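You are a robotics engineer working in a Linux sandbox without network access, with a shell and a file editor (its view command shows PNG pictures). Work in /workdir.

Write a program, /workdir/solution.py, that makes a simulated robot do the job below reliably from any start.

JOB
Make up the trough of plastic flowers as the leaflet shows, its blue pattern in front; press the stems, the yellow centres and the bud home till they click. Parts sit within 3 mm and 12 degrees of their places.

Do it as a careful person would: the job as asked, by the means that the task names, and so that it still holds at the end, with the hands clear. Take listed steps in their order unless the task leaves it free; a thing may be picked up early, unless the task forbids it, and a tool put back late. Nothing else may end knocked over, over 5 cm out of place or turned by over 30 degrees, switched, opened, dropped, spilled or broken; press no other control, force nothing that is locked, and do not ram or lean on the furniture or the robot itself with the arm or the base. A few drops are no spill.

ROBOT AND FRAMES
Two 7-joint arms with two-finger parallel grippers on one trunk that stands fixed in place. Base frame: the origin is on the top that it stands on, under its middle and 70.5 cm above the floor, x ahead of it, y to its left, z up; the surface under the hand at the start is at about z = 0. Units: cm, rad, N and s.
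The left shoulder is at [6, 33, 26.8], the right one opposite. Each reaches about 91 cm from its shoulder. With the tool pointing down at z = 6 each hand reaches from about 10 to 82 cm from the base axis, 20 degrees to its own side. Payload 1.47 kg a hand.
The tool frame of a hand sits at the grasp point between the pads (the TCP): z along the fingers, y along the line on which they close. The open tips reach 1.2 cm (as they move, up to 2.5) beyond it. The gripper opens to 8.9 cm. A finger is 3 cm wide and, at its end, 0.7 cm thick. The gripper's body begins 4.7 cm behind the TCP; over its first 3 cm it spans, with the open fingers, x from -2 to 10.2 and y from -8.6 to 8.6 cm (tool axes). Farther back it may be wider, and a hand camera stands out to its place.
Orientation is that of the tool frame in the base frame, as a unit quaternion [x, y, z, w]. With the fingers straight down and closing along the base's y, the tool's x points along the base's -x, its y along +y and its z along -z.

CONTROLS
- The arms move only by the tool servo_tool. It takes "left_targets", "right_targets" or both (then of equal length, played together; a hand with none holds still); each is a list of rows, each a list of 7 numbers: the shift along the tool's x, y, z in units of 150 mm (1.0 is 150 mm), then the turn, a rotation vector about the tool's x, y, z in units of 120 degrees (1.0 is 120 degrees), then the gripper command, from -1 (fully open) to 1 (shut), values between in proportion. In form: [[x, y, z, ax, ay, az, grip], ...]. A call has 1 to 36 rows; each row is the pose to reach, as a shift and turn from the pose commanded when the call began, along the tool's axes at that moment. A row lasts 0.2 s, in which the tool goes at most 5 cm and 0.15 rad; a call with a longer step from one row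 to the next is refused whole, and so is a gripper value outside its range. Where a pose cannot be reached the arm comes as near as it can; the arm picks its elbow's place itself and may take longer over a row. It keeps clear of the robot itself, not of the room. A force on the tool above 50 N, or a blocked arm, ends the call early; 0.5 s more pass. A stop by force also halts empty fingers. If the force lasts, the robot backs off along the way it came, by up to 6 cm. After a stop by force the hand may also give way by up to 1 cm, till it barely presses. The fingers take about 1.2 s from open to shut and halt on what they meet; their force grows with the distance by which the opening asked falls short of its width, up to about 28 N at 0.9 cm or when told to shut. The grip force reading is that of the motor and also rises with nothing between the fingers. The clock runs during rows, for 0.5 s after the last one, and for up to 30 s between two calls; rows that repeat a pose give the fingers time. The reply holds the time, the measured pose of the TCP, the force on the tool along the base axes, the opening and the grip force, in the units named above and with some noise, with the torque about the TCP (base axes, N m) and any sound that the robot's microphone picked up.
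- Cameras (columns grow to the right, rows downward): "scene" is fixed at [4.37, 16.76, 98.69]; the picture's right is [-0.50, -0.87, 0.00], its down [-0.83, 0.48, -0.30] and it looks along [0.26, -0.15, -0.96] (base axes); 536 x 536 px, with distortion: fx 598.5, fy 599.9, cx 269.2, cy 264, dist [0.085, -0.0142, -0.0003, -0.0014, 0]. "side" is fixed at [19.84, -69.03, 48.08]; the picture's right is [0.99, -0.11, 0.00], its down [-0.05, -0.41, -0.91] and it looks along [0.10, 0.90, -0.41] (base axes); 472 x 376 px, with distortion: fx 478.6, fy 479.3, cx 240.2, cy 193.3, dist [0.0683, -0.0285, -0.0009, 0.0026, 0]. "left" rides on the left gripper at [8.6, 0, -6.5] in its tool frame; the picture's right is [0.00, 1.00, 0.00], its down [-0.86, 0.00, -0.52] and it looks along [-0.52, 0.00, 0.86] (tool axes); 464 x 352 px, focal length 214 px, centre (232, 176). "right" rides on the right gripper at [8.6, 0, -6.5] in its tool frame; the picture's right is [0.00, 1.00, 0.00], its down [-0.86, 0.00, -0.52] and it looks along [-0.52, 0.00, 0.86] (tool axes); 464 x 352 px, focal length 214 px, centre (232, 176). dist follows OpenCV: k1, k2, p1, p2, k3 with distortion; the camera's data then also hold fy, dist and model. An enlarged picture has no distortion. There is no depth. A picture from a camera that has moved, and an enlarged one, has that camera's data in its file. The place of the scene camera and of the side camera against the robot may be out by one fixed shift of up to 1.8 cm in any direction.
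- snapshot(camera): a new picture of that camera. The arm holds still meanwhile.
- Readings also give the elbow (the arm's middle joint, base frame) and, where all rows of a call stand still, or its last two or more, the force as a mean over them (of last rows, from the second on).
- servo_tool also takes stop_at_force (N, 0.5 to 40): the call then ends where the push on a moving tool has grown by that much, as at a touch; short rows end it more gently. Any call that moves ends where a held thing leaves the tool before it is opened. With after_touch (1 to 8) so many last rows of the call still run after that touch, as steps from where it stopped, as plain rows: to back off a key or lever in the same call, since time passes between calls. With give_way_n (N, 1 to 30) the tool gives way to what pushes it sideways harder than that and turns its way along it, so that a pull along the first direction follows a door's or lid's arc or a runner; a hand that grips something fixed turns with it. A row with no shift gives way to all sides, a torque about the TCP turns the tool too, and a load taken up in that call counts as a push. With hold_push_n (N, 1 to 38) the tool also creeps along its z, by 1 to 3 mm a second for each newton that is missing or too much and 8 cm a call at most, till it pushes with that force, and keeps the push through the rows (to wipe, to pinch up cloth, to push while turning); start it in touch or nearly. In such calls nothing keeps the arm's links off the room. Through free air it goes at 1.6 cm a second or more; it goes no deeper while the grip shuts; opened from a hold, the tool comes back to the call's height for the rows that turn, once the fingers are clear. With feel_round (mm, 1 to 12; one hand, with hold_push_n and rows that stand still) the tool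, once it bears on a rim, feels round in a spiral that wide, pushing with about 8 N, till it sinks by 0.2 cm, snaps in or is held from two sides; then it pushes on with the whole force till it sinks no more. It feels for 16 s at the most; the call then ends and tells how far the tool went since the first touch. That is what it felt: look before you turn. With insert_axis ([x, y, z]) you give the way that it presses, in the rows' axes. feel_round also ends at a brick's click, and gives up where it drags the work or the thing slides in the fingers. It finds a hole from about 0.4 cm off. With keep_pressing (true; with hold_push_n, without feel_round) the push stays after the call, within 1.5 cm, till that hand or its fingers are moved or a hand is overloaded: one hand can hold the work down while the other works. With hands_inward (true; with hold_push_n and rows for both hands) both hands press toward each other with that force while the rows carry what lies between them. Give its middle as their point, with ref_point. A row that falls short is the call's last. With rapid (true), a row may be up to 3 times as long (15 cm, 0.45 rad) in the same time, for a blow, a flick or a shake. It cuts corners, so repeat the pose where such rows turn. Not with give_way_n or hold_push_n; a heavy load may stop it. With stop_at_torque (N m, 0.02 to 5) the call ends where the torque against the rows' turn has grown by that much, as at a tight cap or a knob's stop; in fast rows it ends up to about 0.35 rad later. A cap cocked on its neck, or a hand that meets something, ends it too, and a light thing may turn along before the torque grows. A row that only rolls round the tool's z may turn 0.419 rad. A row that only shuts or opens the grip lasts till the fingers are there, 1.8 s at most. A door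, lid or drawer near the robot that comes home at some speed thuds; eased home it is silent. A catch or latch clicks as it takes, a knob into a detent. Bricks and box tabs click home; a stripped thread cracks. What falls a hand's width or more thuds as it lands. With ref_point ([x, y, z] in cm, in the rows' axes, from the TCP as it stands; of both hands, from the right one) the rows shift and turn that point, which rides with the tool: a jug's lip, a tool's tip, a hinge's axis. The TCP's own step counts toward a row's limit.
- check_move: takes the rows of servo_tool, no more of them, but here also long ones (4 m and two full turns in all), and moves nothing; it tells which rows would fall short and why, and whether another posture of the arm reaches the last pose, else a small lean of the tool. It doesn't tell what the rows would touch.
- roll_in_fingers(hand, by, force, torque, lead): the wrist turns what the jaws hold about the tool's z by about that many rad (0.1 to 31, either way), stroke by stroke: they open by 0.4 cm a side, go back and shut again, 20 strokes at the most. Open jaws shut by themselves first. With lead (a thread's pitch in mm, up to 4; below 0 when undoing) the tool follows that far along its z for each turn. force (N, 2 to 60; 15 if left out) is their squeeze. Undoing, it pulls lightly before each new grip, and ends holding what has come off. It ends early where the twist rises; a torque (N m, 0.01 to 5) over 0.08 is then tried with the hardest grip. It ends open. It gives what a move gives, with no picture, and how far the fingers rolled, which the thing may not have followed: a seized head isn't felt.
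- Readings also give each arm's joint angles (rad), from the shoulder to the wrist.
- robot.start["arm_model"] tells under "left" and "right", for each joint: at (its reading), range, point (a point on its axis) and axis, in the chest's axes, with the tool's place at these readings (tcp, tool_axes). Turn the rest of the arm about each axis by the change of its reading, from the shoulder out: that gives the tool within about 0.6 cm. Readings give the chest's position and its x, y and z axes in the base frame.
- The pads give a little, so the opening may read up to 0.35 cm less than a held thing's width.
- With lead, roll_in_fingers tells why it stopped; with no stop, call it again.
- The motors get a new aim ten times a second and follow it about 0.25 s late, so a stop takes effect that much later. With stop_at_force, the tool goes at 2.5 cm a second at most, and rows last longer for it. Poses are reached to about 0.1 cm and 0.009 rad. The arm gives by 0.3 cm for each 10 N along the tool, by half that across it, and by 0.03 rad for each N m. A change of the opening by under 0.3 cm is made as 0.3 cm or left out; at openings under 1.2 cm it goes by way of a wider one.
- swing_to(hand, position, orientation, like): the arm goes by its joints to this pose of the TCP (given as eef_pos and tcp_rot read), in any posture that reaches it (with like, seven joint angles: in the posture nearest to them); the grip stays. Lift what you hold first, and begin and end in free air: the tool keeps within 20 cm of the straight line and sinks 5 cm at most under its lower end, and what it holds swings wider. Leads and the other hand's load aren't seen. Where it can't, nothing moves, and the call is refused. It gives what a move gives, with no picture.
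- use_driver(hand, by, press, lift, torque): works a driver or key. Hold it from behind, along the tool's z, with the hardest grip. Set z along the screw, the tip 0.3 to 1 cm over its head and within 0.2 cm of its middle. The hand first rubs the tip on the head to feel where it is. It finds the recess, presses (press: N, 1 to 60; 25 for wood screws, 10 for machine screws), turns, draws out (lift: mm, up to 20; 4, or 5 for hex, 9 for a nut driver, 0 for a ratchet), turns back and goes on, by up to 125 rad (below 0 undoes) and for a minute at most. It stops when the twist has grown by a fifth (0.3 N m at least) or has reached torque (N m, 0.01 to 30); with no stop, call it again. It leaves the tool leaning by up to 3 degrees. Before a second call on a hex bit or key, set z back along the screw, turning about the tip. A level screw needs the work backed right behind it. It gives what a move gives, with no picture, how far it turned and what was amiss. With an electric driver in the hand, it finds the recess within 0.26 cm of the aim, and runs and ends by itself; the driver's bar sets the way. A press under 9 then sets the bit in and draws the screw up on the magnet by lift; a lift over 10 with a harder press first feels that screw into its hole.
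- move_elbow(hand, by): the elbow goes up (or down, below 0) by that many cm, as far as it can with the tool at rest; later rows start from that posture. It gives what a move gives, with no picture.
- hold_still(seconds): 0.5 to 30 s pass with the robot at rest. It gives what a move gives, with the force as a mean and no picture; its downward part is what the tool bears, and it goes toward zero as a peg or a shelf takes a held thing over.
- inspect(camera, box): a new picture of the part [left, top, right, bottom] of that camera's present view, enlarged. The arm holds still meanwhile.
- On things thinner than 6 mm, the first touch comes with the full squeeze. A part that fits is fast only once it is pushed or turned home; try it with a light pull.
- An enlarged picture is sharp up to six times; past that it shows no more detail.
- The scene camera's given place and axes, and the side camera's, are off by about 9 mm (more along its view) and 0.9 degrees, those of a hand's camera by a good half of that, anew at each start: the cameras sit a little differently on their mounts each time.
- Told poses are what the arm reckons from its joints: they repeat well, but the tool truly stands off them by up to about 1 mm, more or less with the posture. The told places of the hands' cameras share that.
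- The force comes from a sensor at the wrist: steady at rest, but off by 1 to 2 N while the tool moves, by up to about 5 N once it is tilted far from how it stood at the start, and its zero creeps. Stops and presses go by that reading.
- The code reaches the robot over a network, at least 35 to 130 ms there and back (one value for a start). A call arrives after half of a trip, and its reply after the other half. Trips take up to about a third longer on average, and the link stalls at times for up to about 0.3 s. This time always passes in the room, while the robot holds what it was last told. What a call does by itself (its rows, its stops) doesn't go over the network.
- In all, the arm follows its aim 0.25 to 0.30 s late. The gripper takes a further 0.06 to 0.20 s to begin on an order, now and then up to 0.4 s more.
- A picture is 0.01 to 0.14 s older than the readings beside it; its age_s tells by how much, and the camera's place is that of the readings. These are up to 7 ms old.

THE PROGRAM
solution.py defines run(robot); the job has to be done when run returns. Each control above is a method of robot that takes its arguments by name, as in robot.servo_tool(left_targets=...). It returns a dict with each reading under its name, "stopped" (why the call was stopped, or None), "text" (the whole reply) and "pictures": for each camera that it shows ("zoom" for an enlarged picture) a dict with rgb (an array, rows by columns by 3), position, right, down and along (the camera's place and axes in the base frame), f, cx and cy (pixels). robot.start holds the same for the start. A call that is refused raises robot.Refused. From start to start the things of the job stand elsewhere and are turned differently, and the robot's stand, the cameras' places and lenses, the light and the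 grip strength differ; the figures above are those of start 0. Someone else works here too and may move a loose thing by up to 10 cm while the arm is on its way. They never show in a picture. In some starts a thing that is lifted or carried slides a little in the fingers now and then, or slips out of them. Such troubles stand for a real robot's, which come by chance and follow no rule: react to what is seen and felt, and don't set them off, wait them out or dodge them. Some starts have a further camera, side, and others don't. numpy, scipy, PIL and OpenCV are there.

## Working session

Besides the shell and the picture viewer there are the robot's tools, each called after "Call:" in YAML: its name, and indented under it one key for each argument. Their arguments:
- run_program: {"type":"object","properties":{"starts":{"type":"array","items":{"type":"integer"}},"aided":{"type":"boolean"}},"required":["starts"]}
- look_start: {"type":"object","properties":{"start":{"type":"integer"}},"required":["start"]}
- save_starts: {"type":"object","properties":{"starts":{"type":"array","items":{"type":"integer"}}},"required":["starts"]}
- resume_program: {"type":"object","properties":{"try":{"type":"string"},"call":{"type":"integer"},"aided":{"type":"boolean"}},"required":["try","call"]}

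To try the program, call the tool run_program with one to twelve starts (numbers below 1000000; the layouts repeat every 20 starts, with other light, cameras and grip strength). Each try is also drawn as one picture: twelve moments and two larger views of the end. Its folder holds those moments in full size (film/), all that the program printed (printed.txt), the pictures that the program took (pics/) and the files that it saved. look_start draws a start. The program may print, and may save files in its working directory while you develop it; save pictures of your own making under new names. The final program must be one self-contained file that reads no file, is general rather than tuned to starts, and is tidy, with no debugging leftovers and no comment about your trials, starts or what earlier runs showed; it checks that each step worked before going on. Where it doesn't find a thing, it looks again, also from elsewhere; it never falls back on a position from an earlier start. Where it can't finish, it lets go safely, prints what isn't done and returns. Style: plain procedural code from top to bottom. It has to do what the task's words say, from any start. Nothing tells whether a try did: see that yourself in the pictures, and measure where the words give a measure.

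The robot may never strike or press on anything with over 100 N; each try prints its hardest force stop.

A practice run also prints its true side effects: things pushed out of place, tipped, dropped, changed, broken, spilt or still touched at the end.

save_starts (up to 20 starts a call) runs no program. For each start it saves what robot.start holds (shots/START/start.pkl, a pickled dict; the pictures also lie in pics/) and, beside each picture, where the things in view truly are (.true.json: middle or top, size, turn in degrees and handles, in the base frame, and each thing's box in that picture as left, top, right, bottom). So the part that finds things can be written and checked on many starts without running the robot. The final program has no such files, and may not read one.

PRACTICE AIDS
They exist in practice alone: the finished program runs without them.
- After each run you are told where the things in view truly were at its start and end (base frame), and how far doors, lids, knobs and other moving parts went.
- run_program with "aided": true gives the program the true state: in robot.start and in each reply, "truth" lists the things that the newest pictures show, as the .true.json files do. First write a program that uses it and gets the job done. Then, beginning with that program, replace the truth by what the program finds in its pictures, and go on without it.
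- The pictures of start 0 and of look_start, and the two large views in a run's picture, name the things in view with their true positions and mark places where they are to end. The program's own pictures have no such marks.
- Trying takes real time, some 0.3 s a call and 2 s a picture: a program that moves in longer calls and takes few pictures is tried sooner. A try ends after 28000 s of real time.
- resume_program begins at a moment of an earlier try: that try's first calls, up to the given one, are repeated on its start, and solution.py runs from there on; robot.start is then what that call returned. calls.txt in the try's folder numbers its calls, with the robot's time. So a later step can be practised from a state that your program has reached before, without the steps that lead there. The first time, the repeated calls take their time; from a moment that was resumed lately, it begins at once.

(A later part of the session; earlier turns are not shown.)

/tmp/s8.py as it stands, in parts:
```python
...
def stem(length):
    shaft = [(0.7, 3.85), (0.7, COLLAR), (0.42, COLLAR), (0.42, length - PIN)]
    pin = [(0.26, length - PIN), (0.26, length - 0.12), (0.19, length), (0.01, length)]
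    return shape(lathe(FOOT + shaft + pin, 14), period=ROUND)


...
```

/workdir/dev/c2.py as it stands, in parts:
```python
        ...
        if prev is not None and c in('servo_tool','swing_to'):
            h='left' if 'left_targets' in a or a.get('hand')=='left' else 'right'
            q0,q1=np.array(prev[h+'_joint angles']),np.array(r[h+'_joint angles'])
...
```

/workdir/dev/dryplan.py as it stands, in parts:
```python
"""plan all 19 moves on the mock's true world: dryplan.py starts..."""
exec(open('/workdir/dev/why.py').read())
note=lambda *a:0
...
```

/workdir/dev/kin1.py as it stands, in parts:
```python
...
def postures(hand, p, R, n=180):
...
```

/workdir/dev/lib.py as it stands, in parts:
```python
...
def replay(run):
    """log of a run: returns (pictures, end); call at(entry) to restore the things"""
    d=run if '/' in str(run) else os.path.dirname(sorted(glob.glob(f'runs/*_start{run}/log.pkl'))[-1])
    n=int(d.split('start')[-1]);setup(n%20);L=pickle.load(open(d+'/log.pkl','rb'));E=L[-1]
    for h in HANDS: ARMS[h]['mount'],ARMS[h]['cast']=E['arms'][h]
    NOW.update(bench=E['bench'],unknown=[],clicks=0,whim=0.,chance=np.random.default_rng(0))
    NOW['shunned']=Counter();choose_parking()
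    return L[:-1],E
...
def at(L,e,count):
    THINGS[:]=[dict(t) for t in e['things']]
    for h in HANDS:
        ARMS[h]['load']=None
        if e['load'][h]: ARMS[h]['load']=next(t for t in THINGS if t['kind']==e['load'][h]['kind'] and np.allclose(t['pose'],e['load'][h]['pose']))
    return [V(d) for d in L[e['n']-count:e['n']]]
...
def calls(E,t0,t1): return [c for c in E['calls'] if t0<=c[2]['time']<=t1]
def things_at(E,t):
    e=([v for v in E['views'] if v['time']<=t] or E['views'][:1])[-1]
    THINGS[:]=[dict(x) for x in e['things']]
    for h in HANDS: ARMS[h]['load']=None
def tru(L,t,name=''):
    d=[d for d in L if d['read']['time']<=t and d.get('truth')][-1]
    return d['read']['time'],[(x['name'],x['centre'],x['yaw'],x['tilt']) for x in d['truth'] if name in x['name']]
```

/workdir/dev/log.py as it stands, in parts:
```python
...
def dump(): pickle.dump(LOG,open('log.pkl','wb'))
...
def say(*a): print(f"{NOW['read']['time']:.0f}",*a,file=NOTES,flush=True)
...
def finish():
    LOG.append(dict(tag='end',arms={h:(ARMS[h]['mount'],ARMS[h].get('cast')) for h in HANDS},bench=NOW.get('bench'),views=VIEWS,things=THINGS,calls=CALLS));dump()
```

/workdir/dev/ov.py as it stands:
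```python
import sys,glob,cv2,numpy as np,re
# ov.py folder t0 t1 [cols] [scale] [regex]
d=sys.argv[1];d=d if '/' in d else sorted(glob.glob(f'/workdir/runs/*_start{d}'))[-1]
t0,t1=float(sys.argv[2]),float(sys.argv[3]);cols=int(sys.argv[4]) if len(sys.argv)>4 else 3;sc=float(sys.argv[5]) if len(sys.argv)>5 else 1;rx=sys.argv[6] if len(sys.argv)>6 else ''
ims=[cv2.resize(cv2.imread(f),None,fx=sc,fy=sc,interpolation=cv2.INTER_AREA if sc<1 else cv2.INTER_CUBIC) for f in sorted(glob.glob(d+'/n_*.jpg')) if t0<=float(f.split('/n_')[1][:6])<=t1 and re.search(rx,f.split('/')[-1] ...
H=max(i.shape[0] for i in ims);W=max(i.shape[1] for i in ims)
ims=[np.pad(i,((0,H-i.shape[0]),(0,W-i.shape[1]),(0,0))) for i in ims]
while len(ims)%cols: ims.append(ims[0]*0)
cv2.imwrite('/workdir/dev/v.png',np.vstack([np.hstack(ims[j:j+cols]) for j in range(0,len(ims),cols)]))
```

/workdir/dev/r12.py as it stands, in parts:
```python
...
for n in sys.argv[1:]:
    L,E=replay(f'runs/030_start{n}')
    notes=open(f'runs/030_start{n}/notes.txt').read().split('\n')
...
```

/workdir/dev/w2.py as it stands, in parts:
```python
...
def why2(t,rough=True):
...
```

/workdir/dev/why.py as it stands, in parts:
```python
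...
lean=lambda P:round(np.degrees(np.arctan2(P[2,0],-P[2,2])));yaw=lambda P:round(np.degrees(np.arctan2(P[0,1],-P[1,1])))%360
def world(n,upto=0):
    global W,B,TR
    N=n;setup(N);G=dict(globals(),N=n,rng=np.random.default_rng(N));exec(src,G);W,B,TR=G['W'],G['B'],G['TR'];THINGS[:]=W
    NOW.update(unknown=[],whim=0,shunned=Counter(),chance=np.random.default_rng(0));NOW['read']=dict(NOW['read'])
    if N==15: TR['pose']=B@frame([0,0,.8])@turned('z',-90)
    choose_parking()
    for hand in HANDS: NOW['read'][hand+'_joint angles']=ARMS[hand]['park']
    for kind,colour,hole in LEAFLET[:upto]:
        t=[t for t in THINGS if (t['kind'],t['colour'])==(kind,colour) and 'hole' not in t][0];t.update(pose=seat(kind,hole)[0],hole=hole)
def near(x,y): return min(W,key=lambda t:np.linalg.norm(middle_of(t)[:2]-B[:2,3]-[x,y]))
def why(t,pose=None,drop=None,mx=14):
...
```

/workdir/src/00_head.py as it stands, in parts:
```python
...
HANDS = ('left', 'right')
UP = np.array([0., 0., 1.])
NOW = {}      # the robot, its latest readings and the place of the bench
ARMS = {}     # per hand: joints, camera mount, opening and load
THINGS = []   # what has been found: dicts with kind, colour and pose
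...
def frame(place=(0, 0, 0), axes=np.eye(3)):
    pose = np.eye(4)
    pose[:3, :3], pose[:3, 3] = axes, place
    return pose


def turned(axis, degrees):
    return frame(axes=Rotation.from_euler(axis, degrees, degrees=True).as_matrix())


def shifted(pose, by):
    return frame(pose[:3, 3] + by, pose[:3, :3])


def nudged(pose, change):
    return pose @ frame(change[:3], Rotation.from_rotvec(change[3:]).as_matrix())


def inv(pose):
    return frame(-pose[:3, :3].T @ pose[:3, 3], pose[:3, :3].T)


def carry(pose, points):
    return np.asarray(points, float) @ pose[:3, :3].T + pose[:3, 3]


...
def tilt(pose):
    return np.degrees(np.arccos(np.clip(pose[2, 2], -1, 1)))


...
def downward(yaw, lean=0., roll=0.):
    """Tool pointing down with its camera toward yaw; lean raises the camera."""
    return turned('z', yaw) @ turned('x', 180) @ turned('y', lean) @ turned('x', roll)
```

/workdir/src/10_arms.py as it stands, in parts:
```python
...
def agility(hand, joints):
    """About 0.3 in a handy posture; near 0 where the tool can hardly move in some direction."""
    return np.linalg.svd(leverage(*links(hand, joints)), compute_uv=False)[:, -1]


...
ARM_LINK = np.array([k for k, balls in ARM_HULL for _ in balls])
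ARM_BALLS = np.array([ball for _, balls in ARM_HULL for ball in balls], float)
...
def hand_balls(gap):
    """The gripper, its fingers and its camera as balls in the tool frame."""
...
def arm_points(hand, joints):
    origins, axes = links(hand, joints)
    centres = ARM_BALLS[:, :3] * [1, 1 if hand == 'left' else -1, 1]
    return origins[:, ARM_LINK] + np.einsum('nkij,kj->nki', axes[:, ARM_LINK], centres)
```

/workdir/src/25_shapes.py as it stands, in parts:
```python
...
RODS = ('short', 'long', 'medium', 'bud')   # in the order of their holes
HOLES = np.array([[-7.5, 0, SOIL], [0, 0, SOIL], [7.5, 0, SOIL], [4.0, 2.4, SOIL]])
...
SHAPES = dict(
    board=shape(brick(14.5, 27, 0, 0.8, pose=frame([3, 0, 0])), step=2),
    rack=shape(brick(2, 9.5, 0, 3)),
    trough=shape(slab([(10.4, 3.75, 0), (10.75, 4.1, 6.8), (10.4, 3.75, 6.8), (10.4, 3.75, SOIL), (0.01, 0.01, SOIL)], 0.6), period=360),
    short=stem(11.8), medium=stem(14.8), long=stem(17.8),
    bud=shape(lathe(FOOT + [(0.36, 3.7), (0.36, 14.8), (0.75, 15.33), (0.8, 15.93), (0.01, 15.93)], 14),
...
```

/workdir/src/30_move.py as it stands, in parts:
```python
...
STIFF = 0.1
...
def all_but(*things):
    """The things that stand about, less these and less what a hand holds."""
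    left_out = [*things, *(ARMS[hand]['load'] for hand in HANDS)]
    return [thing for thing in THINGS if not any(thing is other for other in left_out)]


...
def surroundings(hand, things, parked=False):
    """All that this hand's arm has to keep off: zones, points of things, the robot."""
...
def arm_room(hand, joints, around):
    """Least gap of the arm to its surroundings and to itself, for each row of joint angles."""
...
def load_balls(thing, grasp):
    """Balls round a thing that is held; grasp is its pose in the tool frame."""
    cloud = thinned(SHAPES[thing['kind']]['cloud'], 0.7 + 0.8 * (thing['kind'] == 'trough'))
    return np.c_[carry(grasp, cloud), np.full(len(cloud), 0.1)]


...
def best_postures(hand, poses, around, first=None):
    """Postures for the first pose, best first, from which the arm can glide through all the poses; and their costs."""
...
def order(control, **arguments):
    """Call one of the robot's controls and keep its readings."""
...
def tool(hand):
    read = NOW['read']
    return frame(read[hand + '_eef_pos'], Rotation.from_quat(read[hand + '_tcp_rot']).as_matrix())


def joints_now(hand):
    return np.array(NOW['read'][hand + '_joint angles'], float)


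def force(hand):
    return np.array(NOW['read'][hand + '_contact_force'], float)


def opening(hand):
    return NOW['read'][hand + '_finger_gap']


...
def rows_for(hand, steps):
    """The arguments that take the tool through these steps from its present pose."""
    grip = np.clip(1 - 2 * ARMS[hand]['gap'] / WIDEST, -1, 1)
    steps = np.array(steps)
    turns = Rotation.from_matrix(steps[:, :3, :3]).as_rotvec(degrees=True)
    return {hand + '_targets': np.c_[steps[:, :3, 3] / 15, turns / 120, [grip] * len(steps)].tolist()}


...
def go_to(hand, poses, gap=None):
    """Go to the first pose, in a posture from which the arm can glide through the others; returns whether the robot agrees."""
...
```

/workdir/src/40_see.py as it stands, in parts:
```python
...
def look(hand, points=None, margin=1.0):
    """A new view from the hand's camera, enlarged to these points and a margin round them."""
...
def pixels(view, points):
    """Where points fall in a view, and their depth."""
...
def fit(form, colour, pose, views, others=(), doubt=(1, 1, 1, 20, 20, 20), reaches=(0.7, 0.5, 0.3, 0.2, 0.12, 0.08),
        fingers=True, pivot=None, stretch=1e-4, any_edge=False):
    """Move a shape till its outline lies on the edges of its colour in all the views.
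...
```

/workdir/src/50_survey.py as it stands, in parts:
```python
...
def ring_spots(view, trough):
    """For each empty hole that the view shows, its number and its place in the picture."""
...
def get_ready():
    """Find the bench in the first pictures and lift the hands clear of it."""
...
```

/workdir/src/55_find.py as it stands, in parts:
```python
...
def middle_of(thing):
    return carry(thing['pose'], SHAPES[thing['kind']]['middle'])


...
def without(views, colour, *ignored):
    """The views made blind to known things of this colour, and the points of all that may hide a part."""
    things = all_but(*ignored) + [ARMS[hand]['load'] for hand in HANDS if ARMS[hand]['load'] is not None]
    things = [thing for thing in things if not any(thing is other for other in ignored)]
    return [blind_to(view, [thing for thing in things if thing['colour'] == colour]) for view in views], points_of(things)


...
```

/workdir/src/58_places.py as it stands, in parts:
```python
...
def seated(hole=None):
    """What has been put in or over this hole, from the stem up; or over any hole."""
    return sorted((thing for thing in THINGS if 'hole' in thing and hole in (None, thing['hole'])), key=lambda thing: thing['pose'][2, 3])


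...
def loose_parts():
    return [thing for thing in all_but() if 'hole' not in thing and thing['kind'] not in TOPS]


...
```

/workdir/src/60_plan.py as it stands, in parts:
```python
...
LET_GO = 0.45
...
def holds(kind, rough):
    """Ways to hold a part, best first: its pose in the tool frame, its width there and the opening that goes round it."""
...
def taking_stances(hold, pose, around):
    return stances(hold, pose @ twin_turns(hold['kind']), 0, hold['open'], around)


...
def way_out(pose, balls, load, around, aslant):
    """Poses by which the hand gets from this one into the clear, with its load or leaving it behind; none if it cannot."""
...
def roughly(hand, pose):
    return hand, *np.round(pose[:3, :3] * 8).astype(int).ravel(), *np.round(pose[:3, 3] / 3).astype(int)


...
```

```bash
cd /workdir && export OMP_NUM_THREADS=1 && python dev/ov.py 66 1637 1657 3 1 && cat > dev/r14.py <<'E'
from lib import *
L,E=replay('runs/030_start66')
for t in (1637,1657,1700,1800): print(tru(L,t,'orange'))
for c,a,r in calls(E,1638,1680):
    h='left' if 'left_targets' in a or a.get('hand')=='left' else 'right';NOW['read']=r
    print(r['time'],c,h,len(a.get(h+'_targets',[])),tool(h)[:3,3],round(tilt(tool(h))),opening(h),force(h),[l for l in r['text'].split('\n') if 'heard' in l])
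E
python dev/r14.py;  awk '$1>1656 && $1<1900' runs/030_start66/notes.txt | cut -c1-170
```

```text
(1634.9, [('large orange petal cup', [30.4, 10.5, 18.1], 31.0, 3), ('small orange petal cup', [38.5, 20.0, 25.5], -92.0, 0)])
(1655.1, [('large orange petal cup', [30.5, 10.4, 22.3], 32.0, 4), ('small orange petal cup', [30.5, 10.4, 22.7], -94.0, 4)])
(1677.3, [('large orange petal cup', [8.7, 8.5, 1.2], 81.0, 0), ('small orange petal cup', [13.0, 11.3, 1.0], 155.0, 0)])
(1797.8, [('large orange petal cup', [8.7, 8.5, 1.2], 81.0, 0), ('small orange petal cup', [13.0, 11.3, 1.0], 155.0, 0)])
1638.2 hold_still right 0 [30.56 10.58 24.82] 165 3.92 [-1.1  1.6  1.2] []
1639.1 servo_tool right 1 [30.45 10.51 24.8 ] 165 3.92 [-1.2  1.7  1.2] []
1640.9 servo_tool right 6 [30.46 10.64 23.1 ] 165 3.92 [-1.   1.8  1.1] []
1644.3 servo_tool right 14 [30.42 10.55 21.8 ] 165 3.92 [-0.3  1.6  0.9] []
1645.1 servo_tool right 1 [30.47 10.63 21.68] 165 3.92 [-0.7  1.5  1.5] []
1646.4 servo_tool right 1 [30.5  10.64 21.64] 165 5.24 [-0.3  2.2  1.4] []
1647.8 servo_tool right 4 [30.44 10.59 23.67] 165 5.27 [-1.   1.7  1.1] []
1649.0 servo_tool right 3 [30.49 10.58 25.62] 165 5.27 [-1.1  1.5  0.9] []
1651.2 servo_tool right 5 [27.6   1.01 25.61] 165 5.27 [-0.9  1.5  0.9] []
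1652.3 hold_still right 0 [27.61  1.03 25.61] 165 5.27 [-0.9  1.6  1. ] []
1654.0 servo_tool right 5 [30.54 10.59 25.68] 165 5.27 [-1.1  1.2  1.3] []
1655.1 hold_still right 0 [30.53 10.54 25.67] 165 5.27 [-1.   1.4  1.2] []
1656.0 servo_tool right 1 [30.51 10.54 25.54] 165 5.27 [-1.2  1.5  1. ] []
1664.0 servo_tool right 28 [28.22 14.51 28.7 ] 165 5.27 [-1.3  1.7  1.4] []
1665.4 servo_tool right 4 [27.58 14.89 29.19] 162 5.27 [-1.2  1.5  1.2] []
1666.9 servo_tool right 1 [27.59 14.89 29.18] 162 8.87 [-1.2  1.5  1.3] ['heard: thud, thud']
1667.7 servo_tool right 1 [27.58 14.88 29.04] 162 8.87 [-1.1  1.6  1.4] []
1668.8 hold_still right 0 [27.58 14.88 29.05] 162 8.87 [-1.2  1.6  1.4] []
1670.5 servo_tool right 5 [27.6   1.87 29.15] 162 8.87 [-1.1  1.6  1.5] []
1671.5 hold_still right 0 [27.61  1.88 29.16] 162 8.87 [-1.2  1.4  1.4] []
1673.4 servo_tool right 6 [43.62  1.91 29.09] 162 8.87 [-1.4  1.4  1.4] []
1674.5 hold_still right 0 [43.6   1.91 29.06] 162 8.87 [-1.4  1.3  1.3] []
1676.2 servo_tool right 5 [43.69 14.86 29.11] 162 8.87 [-1.1  1.6  1.2] []
1677.3 hold_still right 0 [43.66 14.89 29.2 ] 162 8.87 [-1.4  1.4  1.5] []
1667 ['heard: thud, thud']
1725 trough [30.52 17.96  0.8 ] -90.00000000000001 19.99771499633789 [30.37 17.99  0.77]
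1725 found [('small', 'orange', array([13.07, 11.26,  0.9 ]), 0)] []
1753 examine-small s0.58 [12.96 11.26  0.92] d [-0.1   0.    0.02] r [-0. -0. -4.] T0
1753 TROUBLE the orange small is not where it was
1852 trough [30.52 17.96  0.8 ] -90.00000000000001 19.019256591796875 [30.37 17.99  0.77]
1852 found [('small', 'orange', array([12.92, 11.19,  0.5 ]), 5)] []
```

View /workdir/dev/v.png

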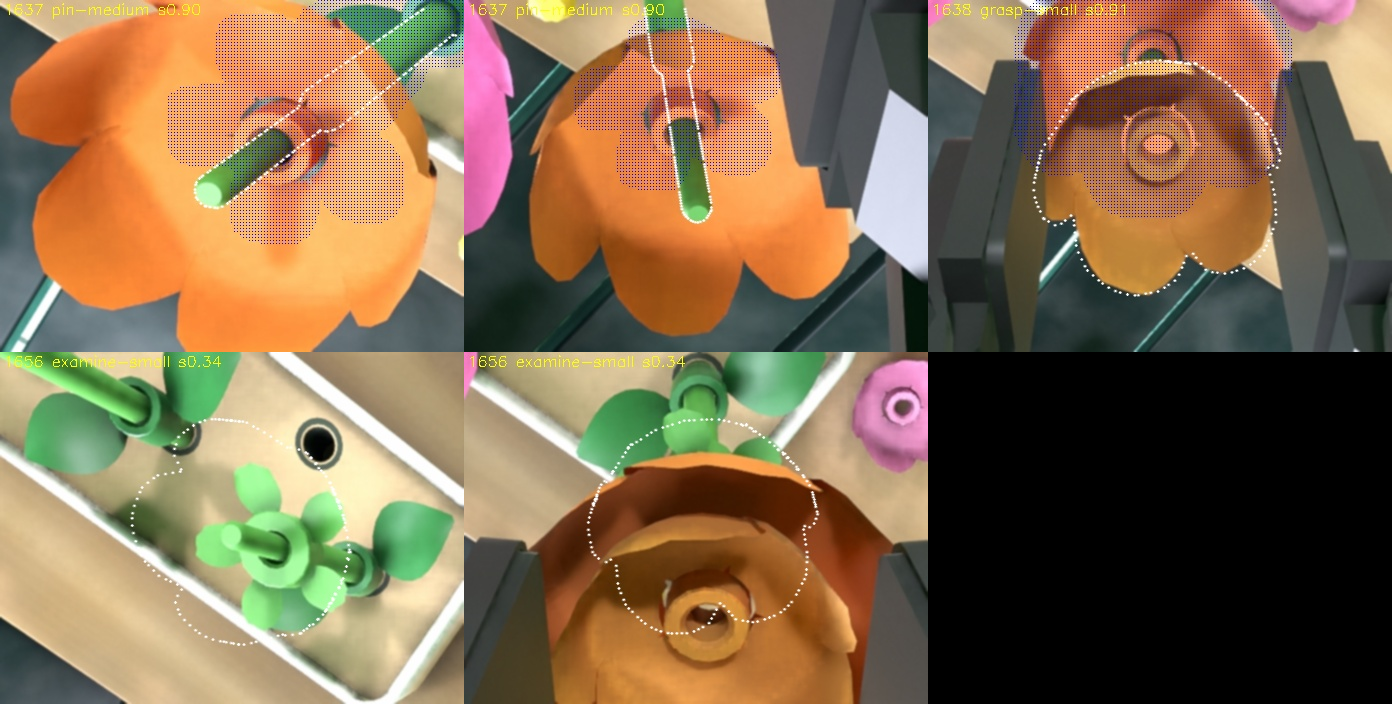

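```bash
cd /workdir && export OMP_NUM_THREADS=1 && cat > dev/r15.py <<'E'
from lib import *
res={}
for n in range(60,72):
    L,E=replay(f'runs/030_start{n}')
    for e in E['views']:
        if not e['tag'].startswith(('holes','pin')): continue
        views=at(L,e,2)
        if abs(L[e['n']-2]['read']['time']-e['time'])>12: continue
        hand=views[0]['hand'];tt=tru(L,e['time'],'trough')[1]
        if not tt: continue
        T=frame([*tt[0][1][:2],0.8])@turned('z',tt[0][2])
        if e['tag'].startswith('holes'):
            ld=e['load'][hand];hole=RODS.index(ld['kind']);guess=frame([*e['old'][:2,3],0.8],e['old'][:3,:3]);empty=[k for k in range(4) if not seated(k)]
            seen=[(v,k,s) for v in views for k,s in ring_spots(v,guess) if k in empty]
            for z in (0.1,0.005):
                def misses(x):
                    pose = nudged(guess, np.r_[x[:3], 0, 0, x[3]])
                    return np.r_[np.ravel([(pixels(view, carry(pose, HOLES[k]))[0] - spot) / view['f'] * (1500 if k == hole else 400) for view, k, spot in seen]), x / [2, 2, z, 0.02]]
                x=least_squares(misses,np.zeros(4),loss='soft_l1').x
                res.setdefault(('hole',z),[]).append(carry(nudged(guess,np.r_[x[:3],0,0,x[3]]),HOLES[hole])-carry(T,HOLES[hole]))
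        else:
            kind=e['tag'].split()[0][4:];hole=RODS.index(kind);stem=seated(hole)[0];form=SHAPES[kind];top=frame(form['height']*UP)
            if len(seated(hole)) not in (1,4): continue
            P=stem['pose'].copy();P[2,3]=4.5;vs,others=without(views,'green',stem)
            for z in (0.15,0.01):
                pose,share=fit(form,'green',P,vs,others,doubt=(0.3,0.3,z,0.2,0.2,0.01),pivot=top,reaches=(0.5,0.3,0.2,0.12,0.08))
                res.setdefault(('pin',z),[]).append((pose@top)[:3,3]-carry(T,HOLES[hole]+(form['height']-2.5)*UP))
for k,v in res.items():
    v=np.array(v);print(k,len(v),'mean',v.mean(0),'sd',v.std(0),'max',abs(v).max(0))
E
python dev/r15.py; cat /tmp/dp0.txt /tmp/dp1.txt
```

```text
('hole', 0.1) 67 mean [-0.031 -0.017 -0.056] sd [0.122 0.099 0.067] max [0.401 0.279 0.29 ]
('hole', 0.005) 67 mean [-0.028 -0.02  -0.   ] sd [0.114 0.104 0.001] max [0.346 0.295 0.003]
('pin', 0.15) 71 mean [-0.015  0.002 -0.023] sd [0.059 0.038 0.049] max [0.177 0.129 0.134]
('pin', 0.01) 71 mean [-0.007  0.001 -0.002] sd [0.057 0.04  0.005] max [0.173 0.134 0.021]
0 55s  cen:r45/-15s>-15T90 cen:l29/0>60T30 cen:r33/0>60T30 cen:r37/0>60T30@0
1 54s  cen:l39/-30>-30T90 cen:r28/0>60T30 cen:l31/60>-15T15 cen:r41/0>0T90 cen:r32/0>60T30@0 lea:l27/-30>-30@5
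2 87s  cen:l34/-15>45T30 cen:l33/45>-15T30 cen:r32/-15>45T30@0 lea:l33/59>60T0@5
3 70s  cen:r30/45>-15T30 cen:l28/45>-15T30 cen:l35/45>-15T30@0 lea:l30/60s>60T0 lea:l40/45>45@5
4 106s  cal:l44/-8>-8T0 cen:r36/15s>15T90 cen:l35/0>60T30 cen:l31/60>-15T15@0 lea:l39/15s>15@5 NONE-centre[-9. 13.  2.]T90@17
5 75s  cen:r34/15>0T90 cen:l31/-15>45T30 cen:r43/0s>0T90 cen:r31/45>-15T30 cen:r36/15s>15T90 cen:r31/45>-15T30@0 lea:r25/45>45@5 cal:r26/0>0T0@8
6 58s  cen:r43/0>60T30 cen:r41/-30>-30T90 cen:l31/0>60T30 cen:l48/45>-15T30@0 lea:l30/45>45@5
7 99s  cen:r37/-30>-30T90 cen:l27/45>-15T30 cen:r37/-45>15T30 cen:r35/0>0T90 cen:r34/0>0T90 cen:r34/0>0T90 cen:r34/0>0T90@0 cen:r28/0>60T30@17
10 70s  cen:l44/0>0T90 cen:r34/0>0T90 cen:r29/0>60T30 cen:r30/45>-15T30@0 cen:r35/15>0T90 cen:r41/-15>-15T90 cen:r34/0>0T90 cen:r34/0>0T90@1 lea:l22/-30>-30@5 cen:r28/0>60T30@17
11 56s  cen:r31/0>60T30 cen:l38/0s>0T90 cen:r28/45>-15T30 cen:l26/45>-15T30@0
12 64s  cen:l29/0>60T30 cen:l43/45>45T90 cen:l32/0>60T30 cen:r33/-15>45T30@0
13 81s  cen:r30/0>60T30 cen:r41/0s>60T30 cen:l32/0s>60T30@0 lea:r32/0>0T0@5
14 77s  cen:l32/0>60T30 cen:r39/0>60T30 cen:r31/-15>45T30@0 NONE-leaf[-14.  22.   1.]T76@5
15 132s  cen:r34/15>0T90 cen:l31/45>-15T30 cen:l41/15s>15T90 cen:l33/0>60T30 cen:r46/0>0T90 cen:r34/0>60T30@0 lea:r28/-15>-15T0@5 cal:r32/-30>-30T0@8
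16 55s  cen:r27/60>-15T15 cen:l39/0s>0T90 cen:r33/0>0T90 cen:r33/0>0T90 cen:r33/0>0T90 cen:r28/45>-15T30@0 cen:r28/0>60T30@17
17 62s  cen:r34/0>0T90 cen:l30/0>60T30 cen:l34/0>60T30 cen:l41/0s>0T90 cen:r32/0s>60T30@0
18 79s  cen:r36/60>-15T15 cen:l31/45>-15T30 cen:r34/0>60T30@0 lea:l45/0>-15T15@5 sma:l26/-33>-45@12
```

```bash
cd /workdir && export OMP_NUM_THREADS=1 && cat > dev/why2.py <<'E'
exec(open('/workdir/dev/why.py').read())
def blame(hand,q,ar):
    P=arm_points(hand,q)[0];out=[]
    for k,(inward,half) in enumerate(ar['zones']):
        g=np.linalg.norm(np.maximum(abs(carry(inward,P))-half,0),axis=1)-ARM_BALLS[:,3];out.append((g.min(),f'z{k}/L{ARM_LINK[g.argmin()]}'))
    R=ar['robot'];g=cdist(P,R[:,:3])-R[:,3]-ARM_BALLS[:,3,None];g[ARM_LINK<4,ar['others']:]=99;i,j=np.unravel_index(g.argmin(),g.shape);out.append((g.min(),('col' if j>=ar['others'] else 'other')+f'/L{ARM_LINK[i]}'))
    g=ar['sketch'].query(P)[0]-ARM_BALLS[:,3];out.append((g.min(),f'things/L{ARM_LINK[g.argmin()]}'))
    r=arm_room(hand,q,ar)[0];m=min(out)
    return m[1] if m[0]<r+0.05 else 'self'
def explain(t,roughs=(False,True)):
    print('--',t['kind'],t['colour'],middle_of(t),'T',round(tilt(t['pose'])),'axis',t['pose'][:3,2],'bench',NOW['bench'][:2,3])
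    A={h:surroundings(h,all_but(t),parked=True) for h in HANDS};around=dict(A['left'],robot=A['left']['robot'][A['left']['others']:])
    for rough in roughs:
        S={}
        for h in holds(t['kind'],rough):
            for c,P in taking_stances(h,t['pose'],around): S.setdefault(roughly('x',P),(h,P))
        print(' rough',rough,len(S),'stances')
        for hand in HANDS:
            C=Counter();best=[]
            for h,P in S.values():
                Q=postures(hand,P,120)
                if not len(Q): C['no ik']+=1;continue
                Q=Q[agility(hand,Q)>STIFF]
                if not len(Q): C['stiff']+=1;continue
                r=arm_room(hand,Q,A[hand])
                if r.max()<.5: b=blame(hand,Q[r.argmax()],A[hand]);C[b]+=1;best.append((round(r.max(),1),b,lean(P),yaw(P)));continue
                cs=best_postures(hand,[shifted(P,5*UP),P],A[hand])[1]
                if not len(cs): C['no glide']+=1;continue
                w=way_out(P,hand_balls(round(h['width']+LET_GO,1)),load_balls(h,h['grasp']),A[hand],True)
                if not w: C['no way out']+=1;continue
                if not len(best_postures(hand,[*w[::-1],P],A[hand])[0]): C['no glide out']+=1;continue
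                C['OK']+=1;best.append((9,round(cs[0]),lean(P),yaw(P)))
            print('  ',hand,dict(C),[tuple(float(x) if not isinstance(x,str) else x for x in b) for b in sorted(best,key=lambda b:-b[0])[:5]])
def from_log(n,t,kind,run='030'):
    L,E=replay(f'runs/{run}_start{n}');THINGS[:]=[dict(x) for x in E['things']] if t is None else [];NOW['read']=dict(NOW['read'])
    if t is not None: things_at(E,t)
    for hand in HANDS: NOW['read'][hand+'_joint angles']=ARMS[hand]['park']
    return [x for x in loose_parts() if x['kind']==kind]
E
cat > dev/r16.py <<'E'
exec(open('/workdir/dev/why2.py').read())
for t in from_log(64,None,'calyx'): explain(t)
for t in from_log(65,None,'centre'): explain(t)
for t in from_log(65,150,'centre')+from_log(65,410,'centre'): print(middle_of(t),tilt(t['pose']))
for t in from_log(61,None,'centre'): explain(t)
world(4);explain(near(-9,13));explain(near(-9.6,7.6));print(ARMS['left']['park'])
world(14);explain(near(-14,22))
E
python dev/r16.py; cat /tmp/dp0.txt /tmp/dp1.txt | grep "^8 \|^9 \|^19 "
```

```text
-- calyx green [15.83  30.621  1.38 ] T 0 axis [-0.001 -0.     1.   ] bench [25.394 22.979]
 rough False 0 stances
   left {} []
   right {} []
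 rough True 0 stances
   left {} []
   right {} []
-- centre yellow [18.013  0.807  1.863] T 147 axis [ 0.088 -0.531 -0.843] bench [25.369  8.114]
 rough False 0 stances
   left {} []
   right {} []
 rough True 0 stances
   left {} []
   right {} []
[18.013  0.807  1.863] 147.42975723040306
[17.942 23.926  1.632] 88.94174502013666
[22.631 21.923  1.693] 85.26182027251136
[18.013  0.807  1.863] 147.42975723040306
[18.037 -8.262  1.781] 0.17344355997361435
[ 20.912 -10.875   1.804] 0.0
-- centre yellow [49.098 27.7    1.248] T 26 axis [-0.33   0.291  0.898] bench [30.489 17.961]
 rough False 0 stances
   left {} []
   right {} []
 rough True 0 stances
   left {} []
   right {} []
-- centre yellow [16.8   35.8    1.605] T 90 axis [-0.559 -0.829  0.   ] bench [25.5 23. ]
 rough False 0 stances
   left {} []
   right {} []
 rough True 6 stances
   left {'z0/L5': 2, 'no glide out': 2, 'self': 1, 'z0/L4': 1} [(-0.3, 'self', 0.0, 326.0), (-0.7, 'z0/L4', -30.0, 56.0), (-2.9, 'z0/L5', 45.0, 236.0), (-5.1, 'z0/L5', 45.0, 236.0)]
   right {'no ik': 3, 'other/L5': 2, 'no glide out': 1} [(0.0, 'other/L5', 15.0, 146.0), (-5.6, 'other/L5', 0.0, 326.0)]
-- calyx green [15.9  30.6   1.38] T 0 axis [0. 0. 1.] bench [25.5 23. ]
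 rough False 0 stances
   left {} []
   right {} []
 rough True 3 stances
   left {'OK': 3} [(9.0, 19.0, -8.0, 336.0), (9.0, 21.0, -8.0, 348.0), (9.0, 20.0, -8.0, 0.0)]
   right {'other/L5': 3} [(0.1, 'other/L5', -8.0, 336.0), (-0.4, 'other/L5', -8.0, 348.0), (-1.0, 'other/L5', -8.0, 0.0)]
[-2.2 -0.2 -0.   1.3 -0.   2.  -0. ]
-- leaf green [16.8   35.     0.997] T 76 axis [-0.956 -0.168  0.242] bench [30.5 13. ]
 rough False 0 stances
   left {} []
   right {} []
 rough True 5 stances
   left {'z8/L2': 1, 'z0/L5': 3, 'z1/L3': 1} [(-0.6, 'z0/L5', 44.0, 190.0), (-0.6, 'z0/L5', 44.0, 190.0), (-1.8, 'z1/L3', -14.0, 10.0), (-1.9, 'z8/L2', -29.0, 10.0), (-2.1, 'z0/L5', 59.0, 190.0)]
   right {'no ik': 4, 'other/L5': 1} [(-1.0, 'other/L5', -14.0, 10.0)]
8 116s  cen:r34/0>0T90 cen:l34/0>0T90 cen:r28/45>-15T30 cen:r41/-30s>-30T90 cen:r32/0s>60T30 cen:r38/0s>0T90 cen:r34/0>0T90 cen:r30/45>-15T30@0 lea:r28/0>0T0@5
```

```bash
cd /workdir && grep -h "CHECK\|robot's body" runs/0[23]*/notes.txt | cut -c1-330 | sort -u -k3,12 | head -12; cat dev/mkx.sh; cat /tmp/dp0.txt /tmp/dp1.txt | grep "^9 \|^19 "; ls dev/t*.py
```

```text
1626 TEXT None ["left hand out of reach, approached as far as the arm can: row 2 (row 2: the arm would meet the robot's body; short by 0.9 cm and 0.0 rad)", 'hardest press of base, trunk or arm so far: 45 N', 'stops so far: 2']
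110 right hand would fall short: row 15, 16, 17, 18, 19, 20, 21, 22, 23, 24, 25, 26, 27, 28, 29, 30, 31, 32, 33, 34, 35, 36 (row 15: the arm would meet the robot's body; short by 0.4 cm and 0.0 rad; no clear posture reaches the last pose from here) right hand would fall short: row 17, 18, 19, 20, 21, 22, 23, 24, 25, 26, 27, 28, 
1379 CHECK left hand would fall short: row 2 (row 2: the arm would meet the robot's body; short by 2.2 cm and 0.0 rad; no clear posture reaches the last pose from here; it does with the tool turned by [-0.087, 0 [16.37 23.09  8.86]
1309 CHECK right hand would fall short: row 2 (row 2: the arm would meet the robot's body; short by 2.4 cm and 0.0 rad; no clear posture reaches the last pose from here; it does with the tool turned by [0.105, 0 [16.43 23.15  8.74]
#!/bin/bash
cd /workdir; cat src/*.py dev/log.py dev/$1.py > solution.py; python -m py_compile solution.py
19 105s  cen:r32/0>60T30 cen:r38/0>60T30 cen:r34/0>60T30@0 sma:r31/0>0T0@14
dev/t1.py
dev/t10.py
dev/t11.py
dev/t12.py
dev/t13.py
dev/t13x.py
dev/t14.py
dev/t15.py
dev/t16.py
dev/t2.py
dev/t3.py
dev/t4.py
dev/t5.py
dev/t6.py
dev/t7.py
dev/t8.py
dev/t9.py
dev/tr.py
```

```bash
cd /workdir && cat > dev/t17.py <<'E'
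import traceback,re
def run(robot):
    NOW.update(robot=robot, read=robot.start, settled=True, clicks=0, whim=0., shunned=Counter(), chance=np.random.default_rng(0))
    R=[]
    try:
        get_ready()
        for hand in HANDS:
            for yaw in range(0,360,45):
                P=shifted(downward(yaw),[24,27,32])
                try:
                    if not go_to(hand,[P],4.): say(hand,yaw,'no');continue
                except Trouble as e: say(hand,yaw,e);continue
                for gap in (4.,):
                  for z,ang in ((2.5,0),(2.5,-40),(2.5,25),(9,0)):
                    u=np.array([np.cos(np.radians(ang)),np.sin(np.radians(ang)),0])
                    ps=[shifted(downward(yaw),[24,27,z])]+[shifted(downward(yaw),[6,33,z]+u*d) for d in np.linspace(21,4,35)]
                    t=order('check_move',**rows_for(hand,inv(tool(hand))@ps))['text']
                    m=re.search(r'\(row (\d+): ([^;]*)',t)
                    R.append((hand,yaw,z,ang,ps,t,joints_now('left'),joints_now('right')))
                    say(hand,yaw,z,ang,m and (21-(int(m[1])-2)*0.5,m[2]),t[:60] if m else '')
                if hand=='left' and yaw in (0,180): look(hand);look(hand,[[6,33,0],[6,33,10]],8)
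    except Exception: say(traceback.format_exc()[-900:])
    pickle.dump(R,open('probe.pkl','wb'));finish()
E
bash dev/mkx.sh t17; cat /tmp/dp0.txt | grep "^9 "; ps aux | grep dryplan | head -3
```

```text
agent    10723  0.0  0.0   4320  2664 ?        S    14:34   0:00 grep dryplan
```

Call:
run_program:
  starts: [1]
  aided: true

```text
start 1: the program ran to its end; ended at 522 s after 274 calls; force stops 0; side effects: none; picture: runs/031_start1/film.png
truly, at the start (base frame, cm): white flower trough middle [30.5, 18.0, 4.2], turned -90.0 degrees; leaf pair middle [23.2, 41.5, 1.7], turned 87.0 degrees; green calyx middle [29.0, 35.6, 1.4], turned -172.0 degrees; large red petal cup middle [19.1, -7.0, 2.0], turned 88.0 degrees; small red petal cup middle [17.5, 6.2, 1.1], turned 43.0 degrees; leaf pair middle [33.5, 40.5, 1.7], turned -90.0 degrees; green calyx middle [38.6, 30.3, 1.4], turned -101.0 degrees; large pink petal cup middle [30.5, -5.4, 2.0], turned -4.0 degrees; small pink petal cup middle [39.2, 13.2, 1.8], turned 83.0 degrees; leaf pair middle [42.5, 40.5, 1.7], turned -90.0 degrees; green calyx middle [44.5, 33.0, 1.4], turned -90.0 degrees; large orange petal cup middle [42.5, -4.8, 2.0], turned -90.0 degrees; small orange petal cup middle [44.5, 2.8, 1.8], turned -90.0 degrees; short green stem middle [44.0, 20.5, 6.7], turned 0.0 degrees; yellow flower centre middle [16.8, 36.7, 0.8], turned -177.0 degrees; long green stem middle [44.0, 15.5, 9.7], turned 0.0 degrees
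truly, at the end (base frame, cm): white flower trough middle [30.5, 18.0, 4.2], turned -90.0 degrees; leaf pair middle [23.2, 41.5, 1.7], turned 87.0 degrees; green calyx middle [29.0, 35.6, 1.4], turned -172.0 degrees; large red petal cup middle [19.1, -7.0, 2.0], turned 88.0 degrees; small red petal cup middle [17.5, 6.2, 1.1], turned 43.0 degrees; leaf pair middle [33.5, 40.5, 1.7], turned -90.0 degrees; green calyx middle [38.6, 30.3, 1.4], turned -101.0 degrees; large pink petal cup middle [30.5, -5.4, 2.0], turned -4.0 degrees; small pink petal cup middle [39.2, 13.2, 1.8], turned 83.0 degrees; leaf pair middle [42.5, 40.5, 1.7], turned -90.0 degrees; green calyx middle [44.5, 33.0, 1.4], turned -90.0 degrees; large orange petal cup middle [42.5, -4.8, 2.0], turned -90.0 degrees; small orange petal cup middle [44.5, 2.8, 1.8], turned -90.0 degrees; short green stem middle [44.0, 20.5, 6.7], turned 0.0 degrees; yellow flower centre middle [16.8, 36.7, 0.8], turned -177.0 degrees; long green stem middle [44.0, 15.5, 9.7], turned 0.0 degrees
```

```bash
cd /workdir; cat /tmp/dp0.txt | grep "^9 "; cat runs/031_start1/notes.txt | sed 's/the arm would meet the //; s/hand would fall short.*//' | cut -c1-100 | grep -v CHECK | head -80
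```

```text
9 105s  cal:l26/8>8T0 cen:r37/0>0T90 cen:r31/0>60T30 cen:l32/0>60T30 cen:r34/0>60T30@0
34 left 0 2.5 0 (17.5, "robot's body") left 
34 left 0 2.5 -40 (17.5, "robot's body") left 
34 left 0 2.5 25 (17.5, "robot's body") left 
34 left 0 9 0 (14.0, 'joint 2, 4 at its end (1 is at the shoulder)') left 
38 left 45 2.5 0 (17.5, "robot's body") left 
38 left 45 2.5 -40 (17.5, "robot's body") left 
38 left 45 2.5 25 (17.5, "robot's body") left 
38 left 45 9 0 (14.0, 'joint 2, 4 at its end (1 is at the shoulder)') left 
44 left 90 2.5 0 (17.5, "robot's body") left 
44 left 90 2.5 -40 (18.0, "robot's body") left 
44 left 90 2.5 25 (17.5, "robot's body") left 
44 left 90 9 0 (14.0, 'joint 2, 4 at its end (1 is at the shoulder)') left 
49 left 135 2.5 0 (21.5, 'joint 4, 7 at its end (1 is at the shoulder)') left 
49 left 135 2.5 -40 (21.5, 'joint 4, 7 at its end (1 is at the shoulder)') left 
49 left 135 2.5 25 (21.5, 'joint 4, 7 at its end (1 is at the shoulder)') left 
49 left 135 9 0 (15.5, 'joint 4, 7 at its end (1 is at the shoulder)') left 
71 left 180 2.5 0 (17.5, "robot's body") left 
71 left 180 2.5 -40 (18.0, "robot's body") left 
71 left 180 2.5 25 (17.5, "robot's body") left 
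71 left 180 9 0 (17.0, "robot's body") left 
76 left 225 2.5 0 (17.5, "robot's body") left 
76 left 225 2.5 -40 (17.5, "robot's body") left 
76 left 225 2.5 25 (17.5, "robot's body") left 
76 left 225 9 0 (14.0, 'joint 2, 4 at its end (1 is at the shoulder)') left 
79 left 270 2.5 0 (17.5, "robot's body") left 
79 left 270 2.5 -40 (17.5, "robot's body") left 
79 left 270 2.5 25 (17.5, "robot's body") left 
79 left 270 9 0 (14.0, 'joint 2, 4 at its end (1 is at the shoulder)') left 
83 left 315 2.5 0 (17.5, "robot's body") left 
83 left 315 2.5 -40 (17.5, "robot's body") left 
83 left 315 2.5 25 (17.5, "robot's body") left 
83 left 315 9 0 (14.0, 'joint 2, 4 at its end (1 is at the shoulder)') left 
112 right 0 2.5 0 (15.5, 'other arm') right 
112 right 0 2.5 -40 (11.5, "robot's body") right 
112 right 0 2.5 25 (21.0, 'the arm is stretched') right 
112 right 0 9 0 (16.5, 'other arm') right 
119 TEXT None ['right hand out of reach, approached as far as the arm can: row 10 (row 10: other arm
119 REFUSED swing_to was refused: it found no way there; nothing moved [ 0.84  0.72  0.87  0.93 -0.5
119 right 45 swing_to was refused: it found no way there; nothing moved
128 right 90 2.5 0 (15.5, 'other arm') right 
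128 right 90 2.5 -40 (12.5, "robot's body") right 
128 right 90 2.5 25 (21.0, 'the arm is stretched') right 
128 right 90 9 0 (16.5, 'other arm') right 
131 TEXT None ['right hand out of reach, approached as far as the arm can: row 7 (row 7: other arm; 
133 TEXT None ['right hand out of reach, approached as far as the arm can: row 1 (row 1: other arm; 
175 TEXT None ['right hand out of reach, approached as far as the arm can: row 23 (row 23: other arm
192 TEXT None ['right hand out of reach, approached as far as the arm can: row 6 (row 6: other arm; 
212 SWING None [-2.46 -0.67 -2.09  0.37 -1.29  2.15 -1.12] [-2.48 -0.71 -1.81  0.36 -1.56  2.21 -1.1
214 SWING None [-2.51 -0.66 -2.07  0.38 -1.31  2.17 -1.11] [-2.49 -0.71 -1.78  0.34 -1.61  2.23 -1.1
215 SWING None [-2.49 -0.67 -2.07  0.34 -1.33  2.19 -1.13] [-2.5  -0.71 -1.76  0.32 -1.64  2.24 -1.1
216 SWING None [-2.5  -0.68 -2.    0.32 -1.42  2.21 -1.13] [-2.5  -0.71 -1.75  0.31 -1.66  2.26 -1.1
222 TEXT None ['right hand out of reach, approached as far as the arm can: row 10 (row 10: other arm
230 TEXT None ['right hand out of reach, approached as far as the arm can: row 1 (row 1: other arm; 
230 right 135 there is no free way for the right arm
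245 TEXT None ['right hand out of reach, approached as far as the arm can: row 7 (row 7: other arm; 
248 TEXT None ['right hand out of reach, approached as far as the arm can: row 1 (row 1: other arm; 
282 SWING None [-0.77  0.01  1.    1.26 -1.67  2.18 -1.44] [-0.52  0.    0.74  1.26 -1.66  2.17 -1.4
296 TEXT None ['right hand out of reach, approached as far as the arm can: row 4 (row 4: other arm; 
336 TEXT None ['right hand out of reach, approached as far as the arm can: row 4 (row 4: other arm; 
381 TEXT None ['right hand out of reach, approached as far as the arm can: row 11 (row 11: other arm
385 TEXT None ['right hand out of reach, approached as far as the arm can: row 6 (row 6: other arm; 
385 right 180 there is no free way for the right arm
391 TEXT None ['right hand out of reach, approached as far as the arm can: row 11 (row 11: other arm
445 TEXT None ['right hand out of reach, approached as far as the arm can: row 5 (row 5: other arm; 
452 TEXT None ['right hand out of reach, approached as far as the arm can: row 13 (row 13: other arm
453 TEXT None ['right hand out of reach, approached as far as the arm can: row 1 (row 1: other arm; 
458 TEXT None ['right hand out of reach, approached as far as the arm can: row 10 (row 10: other arm
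465 TEXT None ['right hand out of reach, approached as far as the arm can: row 14 (row 14: other arm
485 SWING None [-1.49 -0.02  0.86  1.02 -1.05  1.99 -2.54] [-1.21 -0.02  0.59  1.03 -1.06  1.99 -2.5
501 TEXT None ['right hand out of reach, approached as far as the arm can: row 16 (row 16: other arm
501 REFUSED swing_to was refused: it found no way there; nothing moved [ 0.76  0.83  1.15  0.91 -0.7
501 right 225 swing_to was refused: it found no way there; nothing moved
504 right 270 no
521 right 315 2.5 0 (16.0, 'other arm') right 
521 right 315 2.5 -40 (12.0, "robot's body") right 
521 right 315 2.5 25 (21.0, 'the arm is stretched') right 
521 right 315 9 0 (17.0, 'other arm') right 
```

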